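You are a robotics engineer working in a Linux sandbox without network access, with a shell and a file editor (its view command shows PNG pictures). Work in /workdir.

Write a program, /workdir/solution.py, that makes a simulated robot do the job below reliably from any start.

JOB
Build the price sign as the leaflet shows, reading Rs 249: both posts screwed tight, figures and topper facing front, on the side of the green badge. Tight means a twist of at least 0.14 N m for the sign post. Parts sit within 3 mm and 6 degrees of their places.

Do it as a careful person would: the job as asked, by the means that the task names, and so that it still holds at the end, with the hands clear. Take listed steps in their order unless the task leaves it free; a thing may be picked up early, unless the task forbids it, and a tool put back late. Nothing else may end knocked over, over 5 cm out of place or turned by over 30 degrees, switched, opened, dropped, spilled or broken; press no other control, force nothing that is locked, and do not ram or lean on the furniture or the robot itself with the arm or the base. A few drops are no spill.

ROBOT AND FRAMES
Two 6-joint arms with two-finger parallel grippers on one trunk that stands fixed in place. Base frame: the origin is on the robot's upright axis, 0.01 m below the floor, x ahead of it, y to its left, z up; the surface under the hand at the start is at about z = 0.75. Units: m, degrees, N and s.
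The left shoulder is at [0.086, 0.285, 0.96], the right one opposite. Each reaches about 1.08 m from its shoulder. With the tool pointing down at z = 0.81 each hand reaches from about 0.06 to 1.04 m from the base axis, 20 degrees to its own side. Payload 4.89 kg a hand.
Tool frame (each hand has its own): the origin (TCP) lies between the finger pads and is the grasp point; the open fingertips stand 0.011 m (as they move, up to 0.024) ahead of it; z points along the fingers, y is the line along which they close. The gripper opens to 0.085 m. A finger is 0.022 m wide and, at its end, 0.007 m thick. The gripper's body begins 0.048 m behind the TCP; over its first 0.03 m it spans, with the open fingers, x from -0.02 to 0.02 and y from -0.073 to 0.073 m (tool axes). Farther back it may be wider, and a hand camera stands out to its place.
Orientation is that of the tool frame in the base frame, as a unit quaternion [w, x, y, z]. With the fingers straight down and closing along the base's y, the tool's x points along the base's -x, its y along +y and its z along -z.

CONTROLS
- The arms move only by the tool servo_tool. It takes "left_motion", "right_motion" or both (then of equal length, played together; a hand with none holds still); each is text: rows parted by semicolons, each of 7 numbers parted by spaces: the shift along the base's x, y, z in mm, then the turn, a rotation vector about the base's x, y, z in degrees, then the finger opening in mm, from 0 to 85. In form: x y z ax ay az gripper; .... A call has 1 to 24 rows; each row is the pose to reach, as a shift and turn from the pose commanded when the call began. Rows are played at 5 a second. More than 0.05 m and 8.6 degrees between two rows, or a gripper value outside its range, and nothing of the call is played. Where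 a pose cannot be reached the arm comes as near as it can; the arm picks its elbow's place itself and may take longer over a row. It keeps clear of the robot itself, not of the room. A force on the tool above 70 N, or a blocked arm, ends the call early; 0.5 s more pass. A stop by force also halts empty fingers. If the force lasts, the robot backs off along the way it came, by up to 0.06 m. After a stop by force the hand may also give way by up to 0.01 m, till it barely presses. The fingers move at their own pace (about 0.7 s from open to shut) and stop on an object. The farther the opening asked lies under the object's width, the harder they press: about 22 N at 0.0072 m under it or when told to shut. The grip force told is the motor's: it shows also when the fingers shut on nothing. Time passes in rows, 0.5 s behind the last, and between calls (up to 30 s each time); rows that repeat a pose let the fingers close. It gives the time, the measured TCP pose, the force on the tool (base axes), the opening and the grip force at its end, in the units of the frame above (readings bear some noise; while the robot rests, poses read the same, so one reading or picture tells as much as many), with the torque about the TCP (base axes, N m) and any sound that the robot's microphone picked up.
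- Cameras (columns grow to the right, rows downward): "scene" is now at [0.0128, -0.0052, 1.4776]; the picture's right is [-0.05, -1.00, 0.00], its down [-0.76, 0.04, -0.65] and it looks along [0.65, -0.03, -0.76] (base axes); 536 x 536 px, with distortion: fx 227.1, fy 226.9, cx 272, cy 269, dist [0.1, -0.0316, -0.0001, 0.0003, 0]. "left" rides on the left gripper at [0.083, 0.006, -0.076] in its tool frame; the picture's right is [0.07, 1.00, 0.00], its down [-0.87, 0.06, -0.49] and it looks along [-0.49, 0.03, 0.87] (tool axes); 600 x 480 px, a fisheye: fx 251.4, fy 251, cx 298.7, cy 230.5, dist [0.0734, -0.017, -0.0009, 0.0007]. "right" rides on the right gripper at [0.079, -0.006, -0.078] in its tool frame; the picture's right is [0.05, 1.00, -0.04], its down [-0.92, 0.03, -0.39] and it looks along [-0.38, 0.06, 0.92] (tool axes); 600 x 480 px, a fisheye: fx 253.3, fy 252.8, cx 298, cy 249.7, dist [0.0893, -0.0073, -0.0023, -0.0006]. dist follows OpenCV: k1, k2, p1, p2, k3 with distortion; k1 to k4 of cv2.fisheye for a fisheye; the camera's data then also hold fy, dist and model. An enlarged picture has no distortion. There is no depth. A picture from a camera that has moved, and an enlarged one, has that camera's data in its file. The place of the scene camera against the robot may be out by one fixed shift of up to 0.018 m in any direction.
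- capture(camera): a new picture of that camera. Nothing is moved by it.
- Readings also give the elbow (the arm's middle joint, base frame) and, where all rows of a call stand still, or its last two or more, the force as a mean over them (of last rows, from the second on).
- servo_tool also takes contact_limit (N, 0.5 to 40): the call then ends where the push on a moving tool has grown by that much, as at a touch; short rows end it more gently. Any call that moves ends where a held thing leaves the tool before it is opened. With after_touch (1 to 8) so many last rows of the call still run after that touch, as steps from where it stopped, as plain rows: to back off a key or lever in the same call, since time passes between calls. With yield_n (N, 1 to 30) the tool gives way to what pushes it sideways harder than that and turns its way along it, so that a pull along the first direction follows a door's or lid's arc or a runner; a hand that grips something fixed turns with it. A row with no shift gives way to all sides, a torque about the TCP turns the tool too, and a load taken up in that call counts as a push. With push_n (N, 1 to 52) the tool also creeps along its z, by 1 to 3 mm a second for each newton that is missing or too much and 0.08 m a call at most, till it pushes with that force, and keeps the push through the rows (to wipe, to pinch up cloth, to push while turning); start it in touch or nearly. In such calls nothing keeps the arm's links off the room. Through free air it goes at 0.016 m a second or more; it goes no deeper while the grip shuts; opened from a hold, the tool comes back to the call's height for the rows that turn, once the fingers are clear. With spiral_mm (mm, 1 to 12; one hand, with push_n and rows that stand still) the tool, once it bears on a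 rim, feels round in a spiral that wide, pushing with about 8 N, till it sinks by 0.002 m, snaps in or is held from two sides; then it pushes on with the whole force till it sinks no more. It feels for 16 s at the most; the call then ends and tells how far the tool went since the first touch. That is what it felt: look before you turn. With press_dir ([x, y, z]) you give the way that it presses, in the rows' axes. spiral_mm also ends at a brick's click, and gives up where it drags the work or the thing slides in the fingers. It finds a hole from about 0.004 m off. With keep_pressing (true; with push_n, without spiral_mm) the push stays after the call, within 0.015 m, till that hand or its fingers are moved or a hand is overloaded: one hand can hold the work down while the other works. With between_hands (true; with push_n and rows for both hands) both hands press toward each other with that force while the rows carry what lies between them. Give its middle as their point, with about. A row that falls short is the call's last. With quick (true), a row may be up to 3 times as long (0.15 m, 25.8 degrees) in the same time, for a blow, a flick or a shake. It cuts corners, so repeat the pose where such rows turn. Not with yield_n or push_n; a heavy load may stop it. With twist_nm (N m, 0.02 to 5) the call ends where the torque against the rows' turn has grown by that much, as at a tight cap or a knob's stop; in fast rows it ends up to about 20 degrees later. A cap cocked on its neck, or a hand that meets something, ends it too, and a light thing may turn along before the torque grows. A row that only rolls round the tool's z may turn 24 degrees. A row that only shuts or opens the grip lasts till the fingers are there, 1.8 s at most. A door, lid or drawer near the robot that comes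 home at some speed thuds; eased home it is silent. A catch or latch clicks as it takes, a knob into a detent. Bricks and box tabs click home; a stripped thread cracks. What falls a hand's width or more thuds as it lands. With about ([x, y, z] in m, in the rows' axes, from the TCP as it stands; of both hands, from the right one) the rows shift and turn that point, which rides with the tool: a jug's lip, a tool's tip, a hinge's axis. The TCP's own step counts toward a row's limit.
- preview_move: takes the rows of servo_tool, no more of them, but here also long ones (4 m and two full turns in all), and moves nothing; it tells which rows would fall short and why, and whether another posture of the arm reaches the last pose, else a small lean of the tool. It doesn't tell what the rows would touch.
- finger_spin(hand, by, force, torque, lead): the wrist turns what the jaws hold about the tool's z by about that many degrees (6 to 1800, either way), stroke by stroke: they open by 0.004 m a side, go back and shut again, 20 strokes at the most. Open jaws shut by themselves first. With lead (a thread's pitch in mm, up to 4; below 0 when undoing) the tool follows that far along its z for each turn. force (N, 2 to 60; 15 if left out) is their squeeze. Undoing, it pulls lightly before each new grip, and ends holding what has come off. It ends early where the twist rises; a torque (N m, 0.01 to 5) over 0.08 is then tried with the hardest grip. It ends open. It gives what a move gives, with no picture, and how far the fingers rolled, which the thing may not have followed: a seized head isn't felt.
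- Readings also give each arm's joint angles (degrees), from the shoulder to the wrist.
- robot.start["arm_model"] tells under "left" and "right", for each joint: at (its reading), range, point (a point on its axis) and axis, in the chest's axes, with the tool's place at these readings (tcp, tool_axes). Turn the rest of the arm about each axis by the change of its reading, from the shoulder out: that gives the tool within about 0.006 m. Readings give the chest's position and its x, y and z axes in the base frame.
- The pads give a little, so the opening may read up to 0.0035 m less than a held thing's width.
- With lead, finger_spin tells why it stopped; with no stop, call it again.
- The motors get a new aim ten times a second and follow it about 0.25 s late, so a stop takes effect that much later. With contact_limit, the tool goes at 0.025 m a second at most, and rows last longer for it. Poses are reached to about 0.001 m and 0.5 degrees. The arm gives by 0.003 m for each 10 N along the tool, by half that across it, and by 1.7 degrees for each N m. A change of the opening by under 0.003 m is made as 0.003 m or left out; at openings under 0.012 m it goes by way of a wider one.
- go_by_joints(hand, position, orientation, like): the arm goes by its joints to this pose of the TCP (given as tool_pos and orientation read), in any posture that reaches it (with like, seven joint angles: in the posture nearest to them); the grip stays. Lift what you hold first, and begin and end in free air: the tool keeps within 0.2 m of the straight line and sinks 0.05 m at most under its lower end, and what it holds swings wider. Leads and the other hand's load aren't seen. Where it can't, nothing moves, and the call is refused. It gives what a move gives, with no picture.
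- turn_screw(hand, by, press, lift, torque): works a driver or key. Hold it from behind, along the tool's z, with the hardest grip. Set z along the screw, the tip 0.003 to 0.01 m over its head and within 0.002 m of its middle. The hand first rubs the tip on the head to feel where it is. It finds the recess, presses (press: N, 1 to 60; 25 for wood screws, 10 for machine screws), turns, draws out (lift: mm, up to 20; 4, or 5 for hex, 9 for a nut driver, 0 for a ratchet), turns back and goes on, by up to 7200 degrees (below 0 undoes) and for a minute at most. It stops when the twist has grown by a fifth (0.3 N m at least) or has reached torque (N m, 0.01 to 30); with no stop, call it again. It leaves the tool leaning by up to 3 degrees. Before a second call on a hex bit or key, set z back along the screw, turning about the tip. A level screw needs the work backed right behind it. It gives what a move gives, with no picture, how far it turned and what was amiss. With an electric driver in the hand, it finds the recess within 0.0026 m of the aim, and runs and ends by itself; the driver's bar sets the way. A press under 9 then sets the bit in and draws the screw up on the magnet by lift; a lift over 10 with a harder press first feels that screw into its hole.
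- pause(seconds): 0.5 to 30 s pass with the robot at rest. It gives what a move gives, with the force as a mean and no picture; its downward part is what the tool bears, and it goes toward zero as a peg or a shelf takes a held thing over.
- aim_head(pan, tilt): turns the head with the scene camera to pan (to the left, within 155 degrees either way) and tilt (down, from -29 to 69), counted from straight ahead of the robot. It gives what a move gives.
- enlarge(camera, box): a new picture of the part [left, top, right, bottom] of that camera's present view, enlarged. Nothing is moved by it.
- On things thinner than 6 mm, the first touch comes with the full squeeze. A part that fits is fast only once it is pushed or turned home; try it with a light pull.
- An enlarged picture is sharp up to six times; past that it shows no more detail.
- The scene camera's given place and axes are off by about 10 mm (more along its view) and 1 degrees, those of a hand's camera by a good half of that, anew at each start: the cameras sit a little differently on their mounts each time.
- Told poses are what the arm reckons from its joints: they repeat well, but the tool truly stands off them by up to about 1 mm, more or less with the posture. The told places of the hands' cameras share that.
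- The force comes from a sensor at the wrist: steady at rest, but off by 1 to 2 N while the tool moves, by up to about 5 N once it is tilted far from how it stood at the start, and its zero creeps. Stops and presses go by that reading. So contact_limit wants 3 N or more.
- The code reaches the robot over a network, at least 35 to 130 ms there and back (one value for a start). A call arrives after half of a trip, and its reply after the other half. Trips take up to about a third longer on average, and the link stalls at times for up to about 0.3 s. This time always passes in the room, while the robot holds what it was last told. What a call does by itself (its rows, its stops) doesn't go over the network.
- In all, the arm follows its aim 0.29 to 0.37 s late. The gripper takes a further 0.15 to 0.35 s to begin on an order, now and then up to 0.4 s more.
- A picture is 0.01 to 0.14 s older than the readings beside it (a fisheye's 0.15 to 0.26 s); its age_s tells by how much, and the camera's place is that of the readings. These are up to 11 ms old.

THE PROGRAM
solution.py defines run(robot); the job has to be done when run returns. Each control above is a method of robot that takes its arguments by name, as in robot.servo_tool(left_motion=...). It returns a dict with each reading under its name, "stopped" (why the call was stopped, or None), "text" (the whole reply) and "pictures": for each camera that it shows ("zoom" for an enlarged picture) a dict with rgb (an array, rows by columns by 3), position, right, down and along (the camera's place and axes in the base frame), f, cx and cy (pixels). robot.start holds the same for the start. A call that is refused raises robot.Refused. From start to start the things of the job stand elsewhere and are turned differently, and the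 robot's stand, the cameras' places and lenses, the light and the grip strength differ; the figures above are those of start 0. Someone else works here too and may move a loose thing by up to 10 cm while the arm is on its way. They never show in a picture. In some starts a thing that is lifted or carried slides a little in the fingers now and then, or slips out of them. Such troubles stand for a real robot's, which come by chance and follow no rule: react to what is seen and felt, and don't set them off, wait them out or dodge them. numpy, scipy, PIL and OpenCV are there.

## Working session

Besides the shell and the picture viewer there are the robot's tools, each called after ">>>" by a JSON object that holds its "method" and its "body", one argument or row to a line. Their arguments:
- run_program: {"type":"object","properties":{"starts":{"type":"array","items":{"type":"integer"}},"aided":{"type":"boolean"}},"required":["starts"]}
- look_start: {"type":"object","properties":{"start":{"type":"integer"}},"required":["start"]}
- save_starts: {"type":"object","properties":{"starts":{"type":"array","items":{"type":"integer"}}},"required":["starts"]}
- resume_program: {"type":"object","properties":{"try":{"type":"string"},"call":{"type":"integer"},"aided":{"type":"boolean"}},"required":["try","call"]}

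Start 0 reads:
time: 0.0
left_tool_pos: [0.6152, 0.3903, 1.0413]
left_orientation: [0.001, 0.001, 1.0, 0.001]
left_wrist_force: [0.0, 0.0, 0.0]
left_ft_torque: [0.0, 0.0, 0.0]
left_width: 0.0851
left_grip_force: 0.0
left_joint angles: [-10.9, 8.0, 0.0, 96.4, 104.5, 90.1, -11.0]
left_elbow: [0.1199, 0.4241, 1.381]
right_tool_pos: [0.5229, -0.2019, 1.097]
right_orientation: [0.0, 0.0, 1.0, 0.0]
right_wrist_force: [0.0, 0.0, 0.0]
right_ft_torque: [0.0, 0.0, 0.0]
right_width: 0.0851
right_grip_force: 0.0
right_joint angles: [10.1, 0.6, 0.0, 96.1, 96.8, 90.0, 10.1]
right_elbow: [0.063, -0.412, 1.385]
chest position: [-0.0, 0.0, 0.9601]
chest axes: [[1.0, -0.0004, 0.0], [0.0004, 1.0, 0.0], [0.0, 0.0, 1.0]]
head pan, tilt: [-3.0, 49.5]
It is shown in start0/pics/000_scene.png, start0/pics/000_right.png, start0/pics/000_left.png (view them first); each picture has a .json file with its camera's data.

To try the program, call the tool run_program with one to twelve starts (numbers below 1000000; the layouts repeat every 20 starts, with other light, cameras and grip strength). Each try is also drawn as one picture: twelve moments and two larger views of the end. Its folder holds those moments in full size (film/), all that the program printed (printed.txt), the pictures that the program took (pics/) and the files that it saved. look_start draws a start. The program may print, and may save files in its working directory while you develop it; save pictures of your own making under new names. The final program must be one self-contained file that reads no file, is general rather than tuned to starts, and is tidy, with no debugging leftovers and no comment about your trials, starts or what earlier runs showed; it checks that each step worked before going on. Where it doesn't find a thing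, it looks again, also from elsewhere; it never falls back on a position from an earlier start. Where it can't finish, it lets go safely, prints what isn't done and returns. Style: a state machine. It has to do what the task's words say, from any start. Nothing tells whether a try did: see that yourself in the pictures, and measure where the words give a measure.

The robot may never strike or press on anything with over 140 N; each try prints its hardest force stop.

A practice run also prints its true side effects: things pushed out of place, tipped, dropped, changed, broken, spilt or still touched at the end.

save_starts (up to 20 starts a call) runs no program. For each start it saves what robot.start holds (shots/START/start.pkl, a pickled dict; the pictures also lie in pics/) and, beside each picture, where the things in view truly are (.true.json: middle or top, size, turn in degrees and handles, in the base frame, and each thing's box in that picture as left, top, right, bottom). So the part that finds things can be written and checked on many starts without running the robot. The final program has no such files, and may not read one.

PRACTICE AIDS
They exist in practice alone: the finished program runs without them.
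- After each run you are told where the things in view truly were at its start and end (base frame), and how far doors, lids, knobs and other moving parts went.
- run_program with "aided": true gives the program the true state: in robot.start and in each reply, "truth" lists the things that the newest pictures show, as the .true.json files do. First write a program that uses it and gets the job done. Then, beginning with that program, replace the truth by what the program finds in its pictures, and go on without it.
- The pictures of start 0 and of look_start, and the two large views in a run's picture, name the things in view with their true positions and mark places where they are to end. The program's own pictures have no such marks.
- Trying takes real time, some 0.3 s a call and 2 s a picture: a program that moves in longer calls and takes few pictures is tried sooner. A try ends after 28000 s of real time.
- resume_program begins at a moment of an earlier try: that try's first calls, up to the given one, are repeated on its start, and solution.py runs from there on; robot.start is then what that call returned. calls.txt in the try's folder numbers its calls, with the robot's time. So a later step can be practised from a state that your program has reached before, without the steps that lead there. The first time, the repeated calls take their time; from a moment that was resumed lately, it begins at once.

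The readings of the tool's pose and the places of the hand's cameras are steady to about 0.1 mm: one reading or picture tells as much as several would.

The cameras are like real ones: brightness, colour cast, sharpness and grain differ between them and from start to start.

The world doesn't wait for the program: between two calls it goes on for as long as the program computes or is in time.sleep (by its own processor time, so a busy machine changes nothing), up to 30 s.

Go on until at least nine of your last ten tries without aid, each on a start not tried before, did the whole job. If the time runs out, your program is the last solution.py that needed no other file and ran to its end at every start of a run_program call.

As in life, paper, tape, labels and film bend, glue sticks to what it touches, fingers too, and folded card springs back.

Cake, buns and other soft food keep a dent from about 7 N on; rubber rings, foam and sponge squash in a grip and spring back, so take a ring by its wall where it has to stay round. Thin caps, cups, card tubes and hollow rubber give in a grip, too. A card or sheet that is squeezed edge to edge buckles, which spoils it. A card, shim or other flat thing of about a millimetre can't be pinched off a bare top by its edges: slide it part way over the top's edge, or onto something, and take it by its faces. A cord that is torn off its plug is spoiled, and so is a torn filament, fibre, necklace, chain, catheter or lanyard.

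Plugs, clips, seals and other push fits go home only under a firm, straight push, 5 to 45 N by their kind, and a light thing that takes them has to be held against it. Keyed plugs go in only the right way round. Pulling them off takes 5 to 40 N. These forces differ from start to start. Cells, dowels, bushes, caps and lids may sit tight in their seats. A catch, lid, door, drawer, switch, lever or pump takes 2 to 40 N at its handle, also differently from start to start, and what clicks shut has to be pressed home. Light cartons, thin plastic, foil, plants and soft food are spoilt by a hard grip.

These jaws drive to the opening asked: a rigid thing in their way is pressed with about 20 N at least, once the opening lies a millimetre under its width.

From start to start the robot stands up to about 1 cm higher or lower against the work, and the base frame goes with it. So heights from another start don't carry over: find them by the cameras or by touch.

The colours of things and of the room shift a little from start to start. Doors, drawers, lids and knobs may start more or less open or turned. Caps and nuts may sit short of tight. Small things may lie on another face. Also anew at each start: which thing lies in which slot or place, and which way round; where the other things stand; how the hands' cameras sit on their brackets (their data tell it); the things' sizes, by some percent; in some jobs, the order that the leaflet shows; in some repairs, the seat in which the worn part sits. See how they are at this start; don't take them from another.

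```bash
cd /workdir; ls -laR . | head -50; cat start0/pics/*.json; nproc; free -g; python3 -c "import cv2, numpy, scipy; print(cv2.__version__, numpy.__version__, scipy.__version__)"
```

```text
.:
total 16
drwxr-xr-x  4 agent agent 4096 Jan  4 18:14 .
drwxr-xr-x 22 root  root  4096 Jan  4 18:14 ..
drwxr-xr-x  2 agent agent 4096 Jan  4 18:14 pics
drwxr-xr-x  3 agent agent 4096 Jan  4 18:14 start0

./pics:
total 8
drwxr-xr-x 2 agent agent 4096 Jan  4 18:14 .
drwxr-xr-x 4 agent agent 4096 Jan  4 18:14 ..

./start0:
total 12
drwxr-xr-x 3 agent agent 4096 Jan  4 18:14 .
drwxr-xr-x 4 agent agent 4096 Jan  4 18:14 ..
drwxr-xr-x 2 agent agent 4096 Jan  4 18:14 pics

./start0/pics:
total 1156
drwxr-xr-x 2 agent agent   4096 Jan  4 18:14 .
drwxr-xr-x 3 agent agent   4096 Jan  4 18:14 ..
-rw-r--r-- 1 agent agent    273 Jan  1  1970 000_left.json
-rw-r--r-- 1 agent agent 328013 Jan  1  1970 000_left.png
-rw-r--r-- 1 agent agent    277 Jan  1  1970 000_right.json
-rw-r--r-- 1 agent agent 416684 Jan  1  1970 000_right.png
-rw-r--r-- 1 agent agent    276 Jan  1  1970 000_scene.json
-rw-r--r-- 1 agent agent 411542 Jan  1  1970 000_scene.png
{"position": [0.5327, 0.3961, 1.1162], "right": [-0.0655, 0.9979, -0.0028], "down": [0.8693, 0.0585, 0.4909], "along": [0.49, 0.0297, -0.8713], "f": 251.4, "cx": 298.7, "cy": 230.5, "fy": 251.0, "dist": [0.0734, -0.017, -0.0009, 0.0007], "model": "fisheye", "age_s": 0.172}{"position": [0.4456, -0.2072, 1.1753], "right": [-0.0463, 0.9981, 0.0401], "down": [0.9218, 0.0272, 0.3867], "along": [0.3849, 0.0549, -0.9213], "f": 253.3, "cx": 298.0, "cy": 249.7, "fy": 252.8, "dist": [0.0893, -0.0073, -0.0023, -0.0006], "model": "fisheye", "age_s": 0.219}{"position": [0.0128, -0.0052, 1.4776], "right": [-0.0529, -0.9986, 0.0], "down": [-0.7593, 0.0402, -0.6494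], "along": [0.6485, -0.0344, -0.7604], "f": 227.1, "cx": 272.0, "cy": 269.0, "fy": 226.9, "dist": [0.1, -0.0316, -0.0001, 0.0003, 0], "model": "radial", "age_s": 0.026}2
               total        used        free      shared  buff/cache   available
Mem:               3           0           3           0           0           3
Swap:              0           0           0
4.12.0 2.3.5 1.16.1
```

View /workdir/start0/pics/000_scene.png

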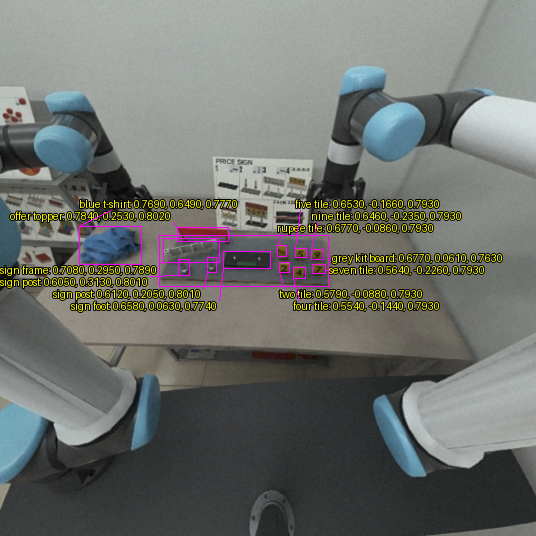

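View /workdir/start0/pics/000_right.png

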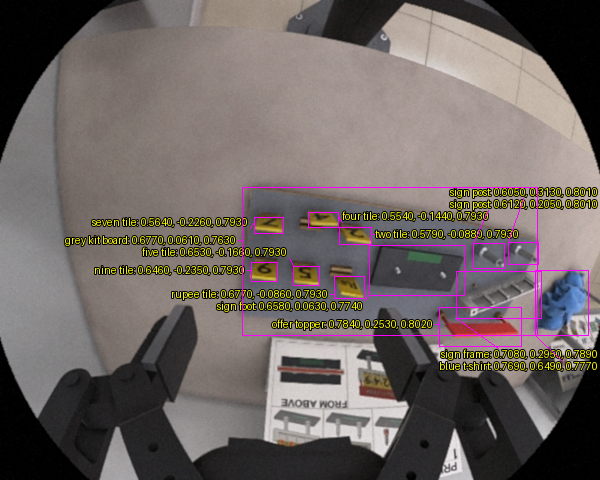

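View /workdir/start0/pics/000_left.png

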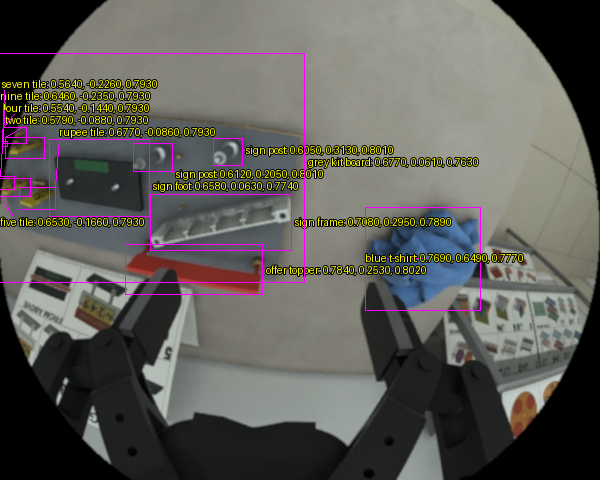

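>>> {"method": "save_starts", "body": {
  "starts": [0,1,2,3,4,5,6,7,8,9,10,11,12,13,14,15,16,17,18,19]
}}

```text
shots/0: start.pkl, pics/000_scene.true.json, pics/000_right.true.json, pics/000_left.true.json
shots/1: start.pkl, pics/000_scene.true.json, pics/000_right.true.json, pics/000_left.true.json
shots/2: start.pkl, pics/000_scene.true.json, pics/000_right.true.json, pics/000_left.true.json
shots/3: start.pkl, pics/000_scene.true.json, pics/000_right.true.json, pics/000_left.true.json
shots/4: start.pkl, pics/000_scene.true.json, pics/000_right.true.json, pics/000_left.true.json
shots/5: start.pkl, pics/000_scene.true.json, pics/000_right.true.json, pics/000_left.true.json
shots/6: start.pkl, pics/000_scene.true.json, pics/000_right.true.json, pics/000_left.true.json
shots/7: start.pkl, pics/000_scene.true.json, pics/000_right.true.json, pics/000_left.true.json
shots/8: start.pkl, pics/000_scene.true.json, pics/000_right.true.json, pics/000_left.true.json
shots/9: start.pkl, pics/000_scene.true.json, pics/000_right.true.json, pics/000_left.true.json
shots/10: start.pkl, pics/000_scene.true.json, pics/000_right.true.json, pics/000_left.true.json
shots/11: start.pkl, pics/000_scene.true.json, pics/000_right.true.json, pics/000_left.true.json
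shots/12: start.pkl, pics/000_scene.true.json, pics/000_right.true.json, pics/000_left.true.json
shots/13: start.pkl, pics/000_scene.true.json, pics/000_right.true.json, pics/000_left.true.json
shots/14: start.pkl, pics/000_scene.true.json, pics/000_right.true.json, pics/000_left.true.json
shots/15: start.pkl, pics/000_scene.true.json, pics/000_right.true.json, pics/000_left.true.json
shots/16: start.pkl, pics/000_scene.true.json, pics/000_right.true.json, pics/000_left.true.json
shots/17: start.pkl, pics/000_scene.true.json, pics/000_right.true.json, pics/000_left.true.json
shots/18: start.pkl, pics/000_scene.true.json, pics/000_right.true.json, pics/000_left.true.json
shots/19: start.pkl, pics/000_scene.true.json, pics/000_right.true.json, pics/000_left.true.json
```

```bash
cd /workdir; cat > solution.py <<'E'
import numpy as np
def run(robot):
    s=robot.start
    for k,v in s.items():
        if k!='pictures': print(k,':',v)
    for cam,box in [('scene',[205,150,320,240]),('scene',[210,155,265,200]),('scene',[260,155,315,200]),('scene',[210,190,265,235]),('scene',[260,190,315,235]),('scene',[155,215,245,290]),('scene',[245,215,335,290]),('left',[130,130,300,300]),('right',[240,190,380,320]),('right',[360,220,480,320])]:
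        r=robot.enlarge(camera=cam,box=box)
        print(r['text'], {k:v for k,v in r['pictures']['zoom'].items() if k!='rgb'}, r['pictures']['zoom']['rgb'].shape)
    r=robot.servo_tool(left_motion='0 0 10 0 0 0 85')
    print({k:v for k,v in r.items() if k!='pictures'}, list(r['pictures']))
E
```

```text
(no output)
```

>>> {"method": "run_program", "body": {
  "starts": [0],
  "aided": true
}}

```text
start 0: the program ran to its end; ended at 2 s after 11 calls; force stops 0; side effects: none; picture: runs/002_start0/film.png
truly, at the start (base frame, m): sign frame middle [0.708, 0.295, 0.789], turned -74.0 degrees; rupee tile middle [0.677, -0.086, 0.793], turned -102.0 degrees; two tile middle [0.579, -0.088, 0.793], turned -96.0 degrees; four tile middle [0.554, -0.144, 0.793], turned -91.0 degrees; nine tile middle [0.646, -0.235, 0.793], turned -96.0 degrees; offer topper middle [0.784, 0.253, 0.802], turned 84.0 degrees; sign post middle [0.612, 0.205, 0.801], turned 99.0 degrees; sign post middle [0.605, 0.313, 0.801], turned -53.0 degrees; seven tile middle [0.564, -0.226, 0.793], turned -96.0 degrees; five tile middle [0.653, -0.166, 0.793], turned -96.0 degrees; blue t-shirt middle [0.769, 0.649, 0.777], its own corners (two of the hem, then the upper outer ends) [[0.709, 0.673, 0.751], [0.728, 0.584, 0.751], [0.755, 0.554, 0.751], [0.734, 0.735, 0.751]], the middle of its top edge [0.866, 0.617, 0.751], 20% lying open; sign foot middle [0.658, 0.063, 0.774], turned -96.0 degrees; grey kit board middle [0.677, 0.061, 0.763], turned -96.0 degrees
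truly, at the end (base frame, m): sign frame middle [0.708, 0.295, 0.789], turned -74.0 degrees; rupee tile middle [0.677, -0.086, 0.793], turned -102.0 degrees; two tile middle [0.579, -0.088, 0.793], turned -96.0 degrees; four tile middle [0.554, -0.144, 0.793], turned -91.0 degrees; nine tile middle [0.646, -0.235, 0.793], turned -96.0 degrees; offer topper middle [0.784, 0.253, 0.802], turned 84.0 degrees; sign post middle [0.612, 0.205, 0.801], turned 99.0 degrees; sign post middle [0.605, 0.313, 0.801], turned -53.0 degrees; seven tile middle [0.564, -0.226, 0.793], turned -96.0 degrees; five tile middle [0.653, -0.166, 0.793], turned -96.0 degrees; blue t-shirt middle [0.769, 0.649, 0.777], its own corners (two of the hem, then the upper outer ends) [[0.709, 0.673, 0.751], [0.728, 0.584, 0.751], [0.755, 0.554, 0.751], [0.734, 0.735, 0.751]], the middle of its top edge [0.866, 0.617, 0.751], 20% lying open; sign foot middle [0.658, 0.063, 0.774], turned -96.0 degrees; grey kit board middle [0.677, 0.061, 0.763], turned -96.0 degrees
0.0], 'right_wrist_force': [-0.2, 0.0, -0.1], 'right_ft_torque': [0.0, -0.04, 0.01], 'right_width': 0.0851, 'right_grip_force': 0.2, 'right_joint angles': [10.0, 0.6, 0.0, 96.1, 96.8, 90.0, 10.1], 'right_elbow': [0.063, -0.412, 1.385], "left joints allow a turn about the tool's z of": [160.0, -180.0], 'chest position': [-0.0, 0.0, 0.9601], 'chest axes': [[1.0, 0.0, 0.0], [0.0, 1.0, 0.0], [0.0, 0.0, 1.0]], 'head pan, tilt': [-3.0, 49.5], 'truth': [{'name': 'sign frame', 'centre': [0.708, 0.295, 0.789], 'size': [0.214, 0.017, 0.056], 'yaw': -74.0, 'tilt': 0, 'foot_top_z': [0.761, 0.817]}, {'name': 'rupee tile', 'centre': [0.677, -0.086, 0.793], 'size': [0.04, 0.005, 0.064], 'yaw': -102.0, 'tilt': 0, 'foot_top_z': [0.761, 0.825]}, {'name':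 'two tile', 'centre': [0.579, -0.088, 0.793], 'size': [0.04, 0.005, 0.064], 'yaw': -96.0, 'tilt': 0, 'foot_top_z': [0.761, 0.825]}, {'name': 'four tile', 'centre': [0.554, -0.144, 0.793], 'size': [0.04, 0.005, 0.064], 'yaw': -91.0, 'tilt': 0, 'foot_top_z': [0.761, 0.825]}, {'name': 'nine tile', 'centre': [0.646, -0.235, 0.793], 'size': [0.04, 0.005, 0.064], 'yaw': -96.0, 'tilt': 0, 'foot_top_z': [0.761, 0.825]}, {'name': 'offer topper', 'centre': [0.784, 0.253, 0.802], 'size': [0.214, 0.008, 0.081], 'yaw': 84.0, 'tilt': 0, 'foot_top_z': [0.761, 0.842]}, {'name': 'sign post', 'centre': [0.612, 0.205, 0.801], 'size': [0.025, 0.025, 0.079], 'yaw': 99.0, 'tilt': 0, 'foot_top_z': [0.761, 0.84]}, {'name': 'sign post', 'centre': [0.605, 0.313, 0.801], 'size': [0.025, 0.025, 0.079], 'yaw': -53.0, 'tilt': 0, 'foot_top_z': [0.761, 0.84]}, {'name': 'seven tile', 'centre': [0.564, -0.226, 0.793], 'size': [0.04, 0.005, 0.064], 'yaw': -96.0, 'tilt': 0, 'foot_top_z': [0.761, 0.825]}, {'name': 'five tile', 'centre': [0.653, -0.166, 0.793], 'size': [0.04, 0.005, 0.064], 'yaw': -96.0, 'tilt': 0, 'foot_top_z': [0.761, 0.825]}, {'name': 'blue t-shirt', 'centre': [0.769, 0.649, 0.777], 'corners': [[0.687, 0.736, 0.762], [0.742, 0.54, 0.761], [0.88, 0.589, 0.757], [0.784, 0.747, 0.787]], 'top_z': 0.823, 'own_corners': [[0.709, 0.673, 0.751], [0.728, 0.584, 0.751], [0.755, 0.554, 0.751], [0.734, 0.735, 0.751]], 'lies_open': 0.2, 'neck': [0.866, 0.617, 0.751]}, {'name': 'sign foot', 'centre': [0.658, 0.063, 0.774], 'size': [0.193, 0.082, 0.025], 'yaw': -96.0, 'tilt': 0, 'foot_top_z': [0.761, 0.786]}, {'name': 'grey kit board', 'centre': [0.677, 0.061, 0.763], 'size': [0.674, 0.26, 0.027], 'yaw': -96.0, 'tilt': 0, 'foot_top_z': [0.75, 0.777]}]} []
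```

```bash
cd /workdir; ls -R runs; cat runs/002_start0/printed.txt | cut -c1-2500; cat runs/002_start0/calls.txt
```

```text
runs:
002_start0

runs/002_start0:
calls.txt
film
film.png
pics
printed.txt
solution.py

runs/002_start0/film:
00_0s.png
01_0s.png
02_0s.png
03_0s.png
04_0s.png
05_0s.png
06_2s.png
07_2s.png
08_2s.png
09_2s.png
10_2s.png
11_2s.png

runs/002_start0/pics:
000_left.json
000_left.png
000_right.json
000_right.png
000_scene.json
000_scene.png
001_zoom.json
001_zoom.png
002_zoom.json
002_zoom.png
003_zoom.json
003_zoom.png
004_zoom.json
004_zoom.png
005_zoom.json
005_zoom.png
006_zoom.json
006_zoom.png
007_zoom.json
007_zoom.png
008_zoom.json
008_zoom.png
009_zoom.json
009_zoom.png
010_zoom.json
010_zoom.png
stopped : None
text : time: 0.0
left_tool_pos: [0.6152, 0.3903, 1.0413]
left_orientation: [0.001, 0.001, 1.0, 0.001]
left_wrist_force: [0.0, 0.0, 0.0]
left_ft_torque: [0.0, 0.0, 0.0]
left_width: 0.0851
left_grip_force: 0.0
left_joint angles: [-10.9, 8.0, 0.0, 96.4, 104.5, 90.1, -11.0]
left_elbow: [0.1199, 0.4241, 1.381]
right_tool_pos: [0.5229, -0.2019, 1.097]
right_orientation: [0.0, 0.0, 1.0, 0.0]
right_wrist_force: [0.0, 0.0, 0.0]
right_ft_torque: [0.0, 0.0, 0.0]
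right_width: 0.0851
right_grip_force: 0.0
right_joint angles: [10.1, 0.6, 0.0, 96.1, 96.8, 90.0, 10.1]
right_elbow: [0.063, -0.412, 1.385]
chest position: [-0.0, 0.0, 0.9601]
chest axes: [[1.0, -0.0004, 0.0], [0.0004, 1.0, 0.0], [0.0, 0.0, 1.0]]
head pan, tilt: [-3.0, 49.5]
time : 0.0
left_tool_pos : [0.6152, 0.3903, 1.0413]
left_orientation : [0.001, 0.001, 1.0, 0.001]
left_wrist_force : [0.0, 0.0, 0.0]
left_ft_torque : [0.0, 0.0, 0.0]
left_width : 0.0851
left_grip_force : 0.0
left_joint angles : [-10.9, 8.0, 0.0, 96.4, 104.5, 90.1, -11.0]
left_elbow : [0.1199, 0.4241, 1.381]
right_tool_pos : [0.5229, -0.2019, 1.097]
right_orientation : [0.0, 0.0, 1.0, 0.0]
right_wrist_force : [0.0, 0.0, 0.0]
right_ft_torque : [0.0, 0.0, 0.0]
right_width : 0.0851
right_grip_force : 0.0
right_joint angles : [10.1, 0.6, 0.0, 96.1, 96.8, 90.0, 10.1]
right_elbow : [0.063, -0.412, 1.385]
chest position : [-0.0, 0.0, 0.9601]
chest axes : [[1.0, -0.0004, 0.0], [0.0004, 1.0, 0.0], [0.0, 0.0, 1.0]]
head pan, tilt : [-3.0, 49.5]
truth : [{'name': 'sign frame', 'centre': [0.708, 0.295, 0.789], 'size': [0.214, 0.017, 0.056], 'yaw': -74.0, 'tilt': 0, 'foot_top_z': [0.761, 0.817]}, {'name': 'rupee tile', 'centre': [0.677, -0.086, 0.793], 'size': [0.04, 0.005, 0.064], 'yaw': -102.0, 'tilt': 0, 'foot_top_z': [0.761, 0.825]}, {'name': 'two tile', 'centre': [0.579, -0.088, 0.793], 'size': [0.04, 0.005, 0.064], 'yaw': -96.0, 'tilt': 0, 'foot_top_z': [0.761, 0.825]}, {'name': 'four tile', 'centre': [0.554, -0.144, 0.793], 'size': [0.04, 0.005, 0.064], 'yaw': -91.0, 'tilt': 0, 'foot_top_z': [0.761, 0.825]}, {'name': 'nine tile', 'centre': [0.646, -0.235, 0.793], 'size': [0.04, 0.005, 0.064], 'yaw': -96.0, 'tilt': 0, 'foot_top_z': [0.761, 0.825]}, {'name': 'offer topper', 'centre': [0.784, 0.253, 0.802], 'size':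 [0.214, 0.008, 0.081], 'yaw': 84.0, 'tilt': 0, 'foot_top_z': [0.761, 0.842]}, {'name': 'sign post', 'centre': [0.612, 0.205, 0.801], 'size': [0.025, 0.025, 0.079], 'yaw': 99.0, 'tilt': 0, 'foot_top_z': [0.761, 0.84]}, {'name': 'sign post', 'centre': [0.605, 0.313, 0.801], 'size': [0.025, 0.025, 0.079], 'yaw': -53.0, 'tilt': 0, 'foot_top_z': [0.761, 0.84]}, {'name': 'seven tile', 'centre': [0.564, -0.226, 0.793], 'size': [0.04, 0.005, 0.064], 'yaw': -96.0, 'tilt': 0, 'foot_top_z': [0.761, 0.825]}, {'name': 'five tile', 'centre': [0.653, -0.166, 0.793], 'size': [0.04, 0.005, 0.064], 'yaw': -96.0, 'tilt': 0, 'foot_top_z': [0.761, 0.825]}, {'name': 'blue t-shirt', 'centre': [0.769, 0.649, 0.777], 'corners': [[0.687, 0.736, 0.762], [0.742, 0.54, 0.761], [0.88, 0.589, 0.757], [0.784, 0.747, 0.787]], 'top_z': 0.823, 'own_corners': [[0.709, 0.673, 0.751], [0.728, 0.584, 0.751], [0.755, 0.554, 0.751], [0.734, 0.735, 0.751]], 'lies_open': 0.2, 'neck': [0.866, 0.617, 0.751]}, {'name': 'sign foot', 'centre': [0.658, 0.063, 0.774], 'size': [0.193, 0.082, 0.025], 'yaw': -96.0, 'tilt': 0, 'foot_top_z': [0.761, 0.786]}, {'name': 'grey kit board', 'centre': [0.677, 0.061, 0.763], 'size': [0.674, 0.26, 0.027], 'yaw': -96.0, 'tilt': 0, 'foot_top_z': [0.75, 0.777]}]
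arm_model : {'left': {'at': [-10.89, 8.04, 0.0, 96.38, 104.53, 90.05, -10.97], 'range': [[-170.0, 170.0], [-95.0, 112.0], [0.0, 0.0], [2.0, 164.0], [-66.0, 273.0], [-170.0, 170.0], [-175.0, 175.0]], 'point': [[0.06, 0.42, 0.0], [0.0861, 0.2845, 0.0], [0.0861, 0.2845, 0.0], [0.1197, 0.4244, 0.4208], [0.4925, 0.4961, 0.3232], [0.5165, 0.3714, 0.3232], [0.6149, 0.3904, 0.2234]], 'axis': [[0.0, 0.0, -1.0], [-0.1889, 0.982, 0.0], [0.0, 0.0, 0.0], [-0.1889, 0.982, 0.0], [0.1889, -0.982, 0.0], [0.982, 0.1889, 0.002], [-0.0017, -0.0013, 1.0]], 'slides': [False, False, False, False, False, False, False], 'tcp': [0.6151, 0.3906, 0.0813], 'tool_axes': [[-1.0, 0.0014, -0.0017], [0.0014, 1.0, 0.0013], [0.0017, 0.0013, -1.0]]}, 'right': {'at': [10.07, 0.62, 0.0, 96.12, 96.75, 90.0, 10.05], 'range': [[-170.0, 170.0], [-95.0, 112.0], [0.0, 0.0], [2.0, 164.0], [-66.0, 273.0], [-170.0, 170.0], [-175.0, 175.0]], 'point': [[0.06, -0.42, 0.0], [0.0359, -0.2841, 0.0], [0.0359, -0.2841, 0.0], [0.0633, -0.4123, 0.425], [0.4466, -0.3442, 0.379], [0.4244, -0.2192, 0.379], [0.5229, -0.2017, 0.279]], 'axis': [[0.0, 0.0, 1.0], [-0.1748, 0.9846, 0.0], [0.0, 0.0, 0.0], [-0.1748, 0.9846, 0.0], [0.1748, -0.9846, 0.0], [-0.9846, -0.1748, -0.0003], [0.0003, 0.0, -1.0]], 'slides': [False, False, False, False, False, False, False], 'tcp': [0.5229, -0.2017, 0.137], 'tool_axes': [[-1.0, -0.0003, -0.0003], [-0.0003, 1.0, 0.0], [0.0003, 0.0, -1.0]]}}
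4.70 times; it has an f, cx and cy of its own {'position': array([ 0.0129, -0.0052,  1.4776]), 'right': array([-0.0526, -0.9986,  0.    ]), 'down': array([-0.7594,  0.04  , -0.6494]), 'along': array([ 0.6485, -0.0341, -0.7604]), 'f': 1067.3, 'cx': 311.8, 'cy': 608.8, 'age_s': 0.029} (536, 536, 3)
9.89 times; it has an f, cx and cy of its own {'position': array([ 0.0128, -0.0052,  1.4776]), 'right': array([-0.0525, -0.9986,  0.    ]), 'down': array([-0.7594,  0.0399, -0.6494]), 'along': array([ 0.6485, -0.0341, -0.7604]), 'f': 2246.0, 'cx': 604.2, 'cy': 1155.9, 'age_s': 0.055} (536, 536, 3)
9.86 times; it has an f, cx and cy of its own {'position': array([ 0.0128, -0.0052,  1.4776]), 'right': array([-0.0525, -0.9986,  0.    ]), 'down': array([-0.7594,  0.0399, -0.6494]), 'along': array([ 0.6486, -0.0341, -0.7604]), 'f': 2239.6, 'cx': 116.9, 'cy': 1154.5, 'age_s': 0.025} (536, 536, 3)
9.82 times; it has an f, cx and cy of its own {'position': array([ 0.0128, -0.0052,  1.4776]), 'right': array([-0.0525, -0.9986,  0.    ]), 'down': array([-0.7594,  0.0399, -0.6494]), 'along': array([ 0.6485, -0.0341, -0.7604]), 'f': 2230.1, 'cx': 603.7, 'cy': 817.2, 'age_s': 0.051} (536, 536, 3)
9.81 times; it has an f, cx and cy of its own {'position': array([ 0.0128, -0.0052,  1.4776]), 'right': array([-0.0525, -0.9986,  0.    ]), 'down': array([-0.7594,  0.0399, -0.6494]), 'along': array([ 0.6485, -0.0341, -0.7604]), 'f': 2226.9, 'cx': 117.0, 'cy': 816.8, 'age_s': 0.044} (536, 536, 3)
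6.12 times; it has an f, cx and cy of its own {'position': array([ 0.0128, -0.0052,  1.4776]), 'right': array([-0.0525, -0.9986,  0.    ]), 'down': array([-0.7594,  0.0399, -0.6494]), 'along': array([ 0.6485, -0.0341, -0.7604]), 'f': 1390.6, 'cx': 700.1, 'cy': 367.8, 'age_s': 0.047} (536, 536, 3)
5.99 times; it has an f, cx and cy of its own {'position': array([ 0.0128, -0.0052,  1.4776]), 'right': array([-0.0525, -0.9986,  0.    ]), 'down': array([-0.7594,  0.0399, -0.6494]), 'along': array([ 0.6485, -0.0341, -0.7604]), 'f': 1360.4, 'cx': 161.5, 'cy': 365.9, 'age_s': 0.04} (536, 536, 3)
2.94 times; it has an f, cx and cy of its own {'position': array([0.5325, 0.3963, 1.1163]), 'right': array([-0.0659,  0.9978, -0.003 ]), 'down': array([0.8693, 0.0589, 0.4909]), 'along': array([ 0.49  ,  0.0298, -0.8713]), 'f': 739.0, 'cx': 595.9, 'cy': 358.0, 'age_s': 0.18} (600, 600, 3)
4.11 times; it has an f, cx and cy of its own {'position': array([ 0.4457, -0.2071,  1.1753]), 'right': array([-0.0466,  0.9981,  0.0402]), 'down': array([0.9218, 0.0275, 0.3867]), 'along': array([ 0.3849,  0.0551, -0.9213]), 'f': 1042.2, 'cx': 246.5, 'cy': 276.2, 'age_s': 0.219} (600, 600, 3)
3.97 times; it has an f, cx and cy of its own {'position': array([ 0.4456, -0.2071,  1.1753]), 'right': array([-0.0465,  0.9981,  0.0401]), 'down': array([0.9218, 0.0274, 0.3866]), 'along': array([ 0.3849,  0.055 , -0.9213]), 'f': 1005.1, 'cx': -250.2, 'cy': 203.5, 'age_s': 0.222} (600, 600, 3)
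{'stopped': None, 'text': "time: 1.6\nleft_tool_pos: [0.6148, 0.3904, 1.0517]\nleft_orientation: [0.001, 0.001, 1.0, 0.001]\nleft_wrist_force: [0.4, -0.5, 0.1]\nleft_ft_torque: [0.08, 0.05, -0.04]\nleft_width: 0.0851\nleft_grip_force: 0.0\nleft_joint angles: [-10.9, 7.7, 0.0, 95.2, 103.0, 90.1, -11.0]\nleft_elbow: [0.1168, 0.424, 1.3808]\nright_tool_pos: [0.5229, -0.202, 1.097]\nright_orientation: [0.0, 0.0, 1.0, 0.0]\nright_wrist_force: [-0.2, 0.0, -0.1]\nright_ft_torque: [0.0, -0.04, 0.01]\nright_width: 0.0851\nright_grip_force: 0.2\nright_joint angles: [10.0, 0.6, 0.0, 96.1, 96.8, 90.0, 10.1]\nright_elbow: [0.063, -0.412, 1.385]\nleft joints allow a turn about the tool's z of: [160.0, -180.0]\nchest position: [-0.0, 0.0, 0.9601]\nchest axes: [[1.0, 0.0, 0.0], [0.0, 1.0, 0.0], [0.0, 0.0, 1.0]]\nhead pan, tilt: [-3.0, 49.5]", 'time': 1.6, 'left_tool_pos': [0.6148, 0.3904, 1.0517], 'left_orientation': [0.001, 0.001, 1.0, 0.001], 'left_wrist_force': [0.4, -0.5, 0.1], 'left_ft_torque': [0.08, 0.05, -0.04], 'left_width': 0.0851, 'left_grip_force': 0.0, 'left_joint angles': [-10.9, 7.7, 0.0, 95.2, 103.0, 90.1, -11.0], 'left_elbow': [0.1168, 0.424, 1.3808], 'right_tool_pos': [0.5229, -0.202, 1.097], 'right_orientation': [0.0, 0.0, 1.0, 0.0], 'right_wrist_force': [-0.2, 0.0, -0.1], 'right_ft_torque': [0.0, -0.04, 0.01], 'right_width': 0.0851, 'right_grip_force': 0.2, 'right_joint angles': [10.0, 0.6, 0.0, 96.1, 96.8, 90.0, 10.1], 'right_elbow': [0.063, -0.412, 1.385], "left joints allow a turn about the tool's z of": [160.0, -180.0], 'chest position': [-0.0, 0.0, 0.9601], 'chest axes': [[1.0, 0.0, 0.0], [0.0, 1.0, 0.0], [0.0, 0.0, 1.0]], 'head pan, tilt': [-3.0, 49.5], 'truth': [{'name': 'sign frame', 'centre': [0.708, 0.295, 0.789], 'size': [0.214, 0.017, 0.056], 'yaw': -74.0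, 'tilt': 0, 'foot_top_z': [0.761, 0.817]}, {'name': 'rupee tile', 'centre': [0.677, -0.086, 0.793], 'size': [0.04, 0.005, 0.064], 'yaw': -102.0, 'tilt': 0, 'foot_top_z': [0.761, 0.825]}, {'name': 'two tile', 'centre': [0.579, -0.088, 0.793], 'size': [0.04, 0.005, 0.064], 'yaw': -96.0, 'tilt': 0, 'foot_top_z': [0.761, 0.825]}, {'name': 'four tile', 'centre': [0.554, -0.144, 0.793], 'size': [0.04, 0.005, 0.064], 'yaw': -91.0, 'tilt': 0, 'foot_top_z': [0.761, 0.825]}, {'name': 'nine tile', 'centre': [0.646, -0.235, 0.793], 'size': [0.04, 0.005, 0.064], 'yaw': -96.0, 'tilt': 0, 'foot_top_z': [0.761, 0.825]}, {'name': 'offer topper', 'centre': [0.784, 0.253, 0.802], 'size': [0.214, 0.008, 0.081
1 0.1 s enlarge
2 0.1 s enlarge
3 0.2 s enlarge
4 0.3 s enlarge
5 0.3 s enlarge
6 0.4 s enlarge
7 0.5 s enlarge
8 0.5 s enlarge
9 0.6 s enlarge
10 0.6 s enlarge
11 1.6 s servo_tool
```

View /workdir/runs/002_start0/film.png

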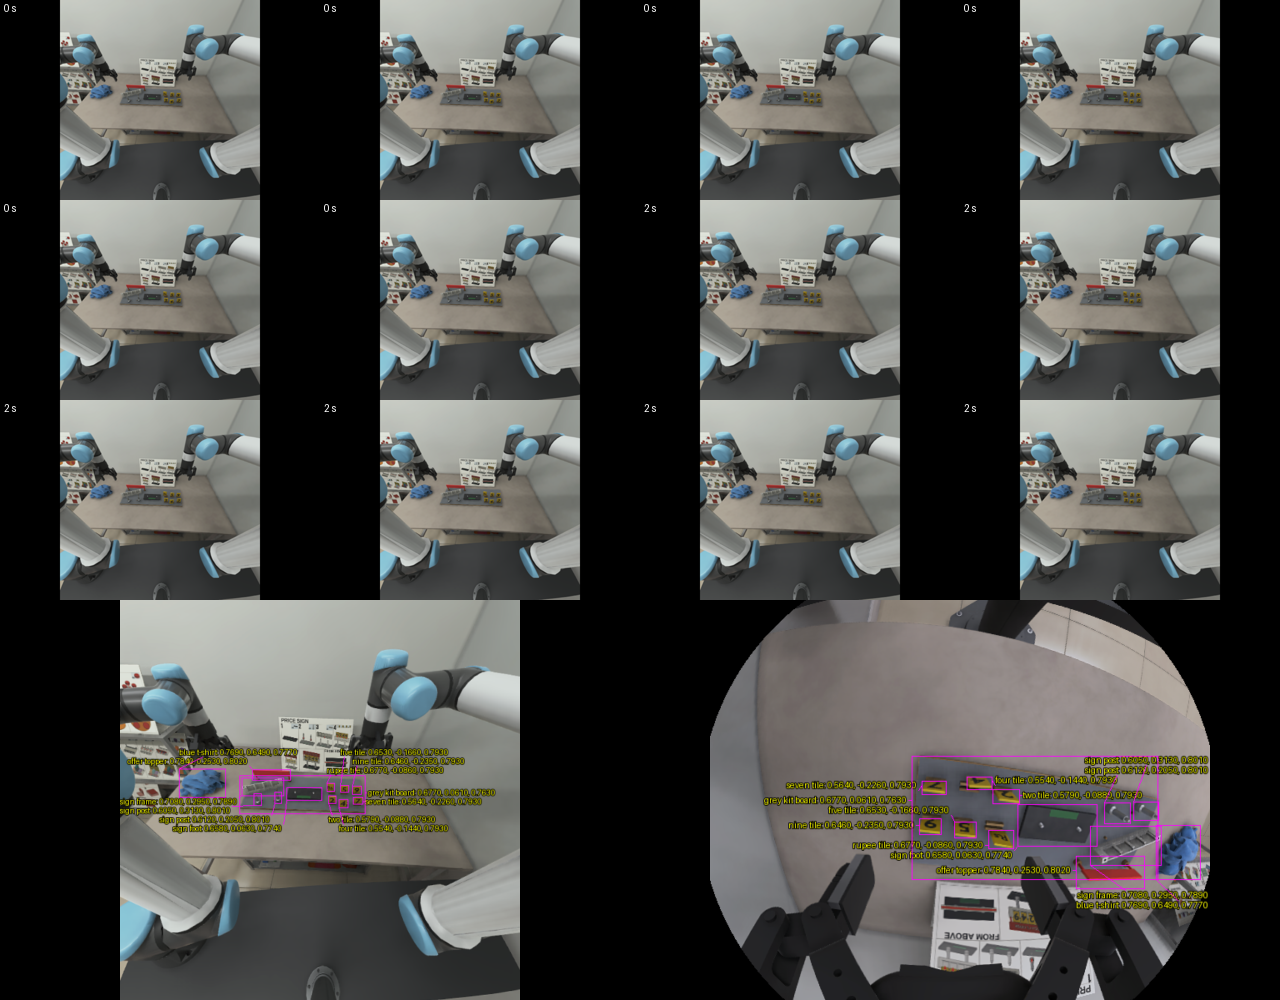

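```bash
cd /workdir; mkdir -p dev view; cat > dev/mont.py <<'E'
import sys,cv2,numpy as np
def mont(ims,cols,size=None):
    if size is None: size=(max(i.shape[1] for i in ims),max(i.shape[0] for i in ims))
    out=[]
    for i in ims:
        s=min(size[0]/i.shape[1],size[1]/i.shape[0])
        j=cv2.resize(i,(int(i.shape[1]*s),int(i.shape[0]*s)),interpolation=cv2.INTER_AREA if s<1 else cv2.INTER_CUBIC)
        c=np.zeros((size[1],size[0],3),np.uint8); c[:j.shape[0],:j.shape[1]]=j; out.append(c)
    while len(out)%cols: out.append(np.zeros_like(out[0]))
    return np.vstack([np.hstack(out[k:k+cols]) for k in range(0,len(out),cols)])
if __name__=='__main__':
    o,cols,w=sys.argv[1],int(sys.argv[2]),int(sys.argv[3])
    ims=[cv2.imread(f) for f in sys.argv[4:]]
    h=int(max(i.shape[0]/i.shape[1] for i in ims)*w)
    cv2.imwrite(o,mont(ims,cols,(w,h)))
E
P=runs/002_start0/pics; python3 dev/mont.py view/a.png 1 1000 $P/001_zoom.png; python3 dev/mont.py view/b.png 2 640 $P/00[2-5]_zoom.png;  python3 dev/mont.py view/c.png 3 600 $P/00[6-9]_zoom.png $P/010_zoom.png
```

```text
(no output)
```

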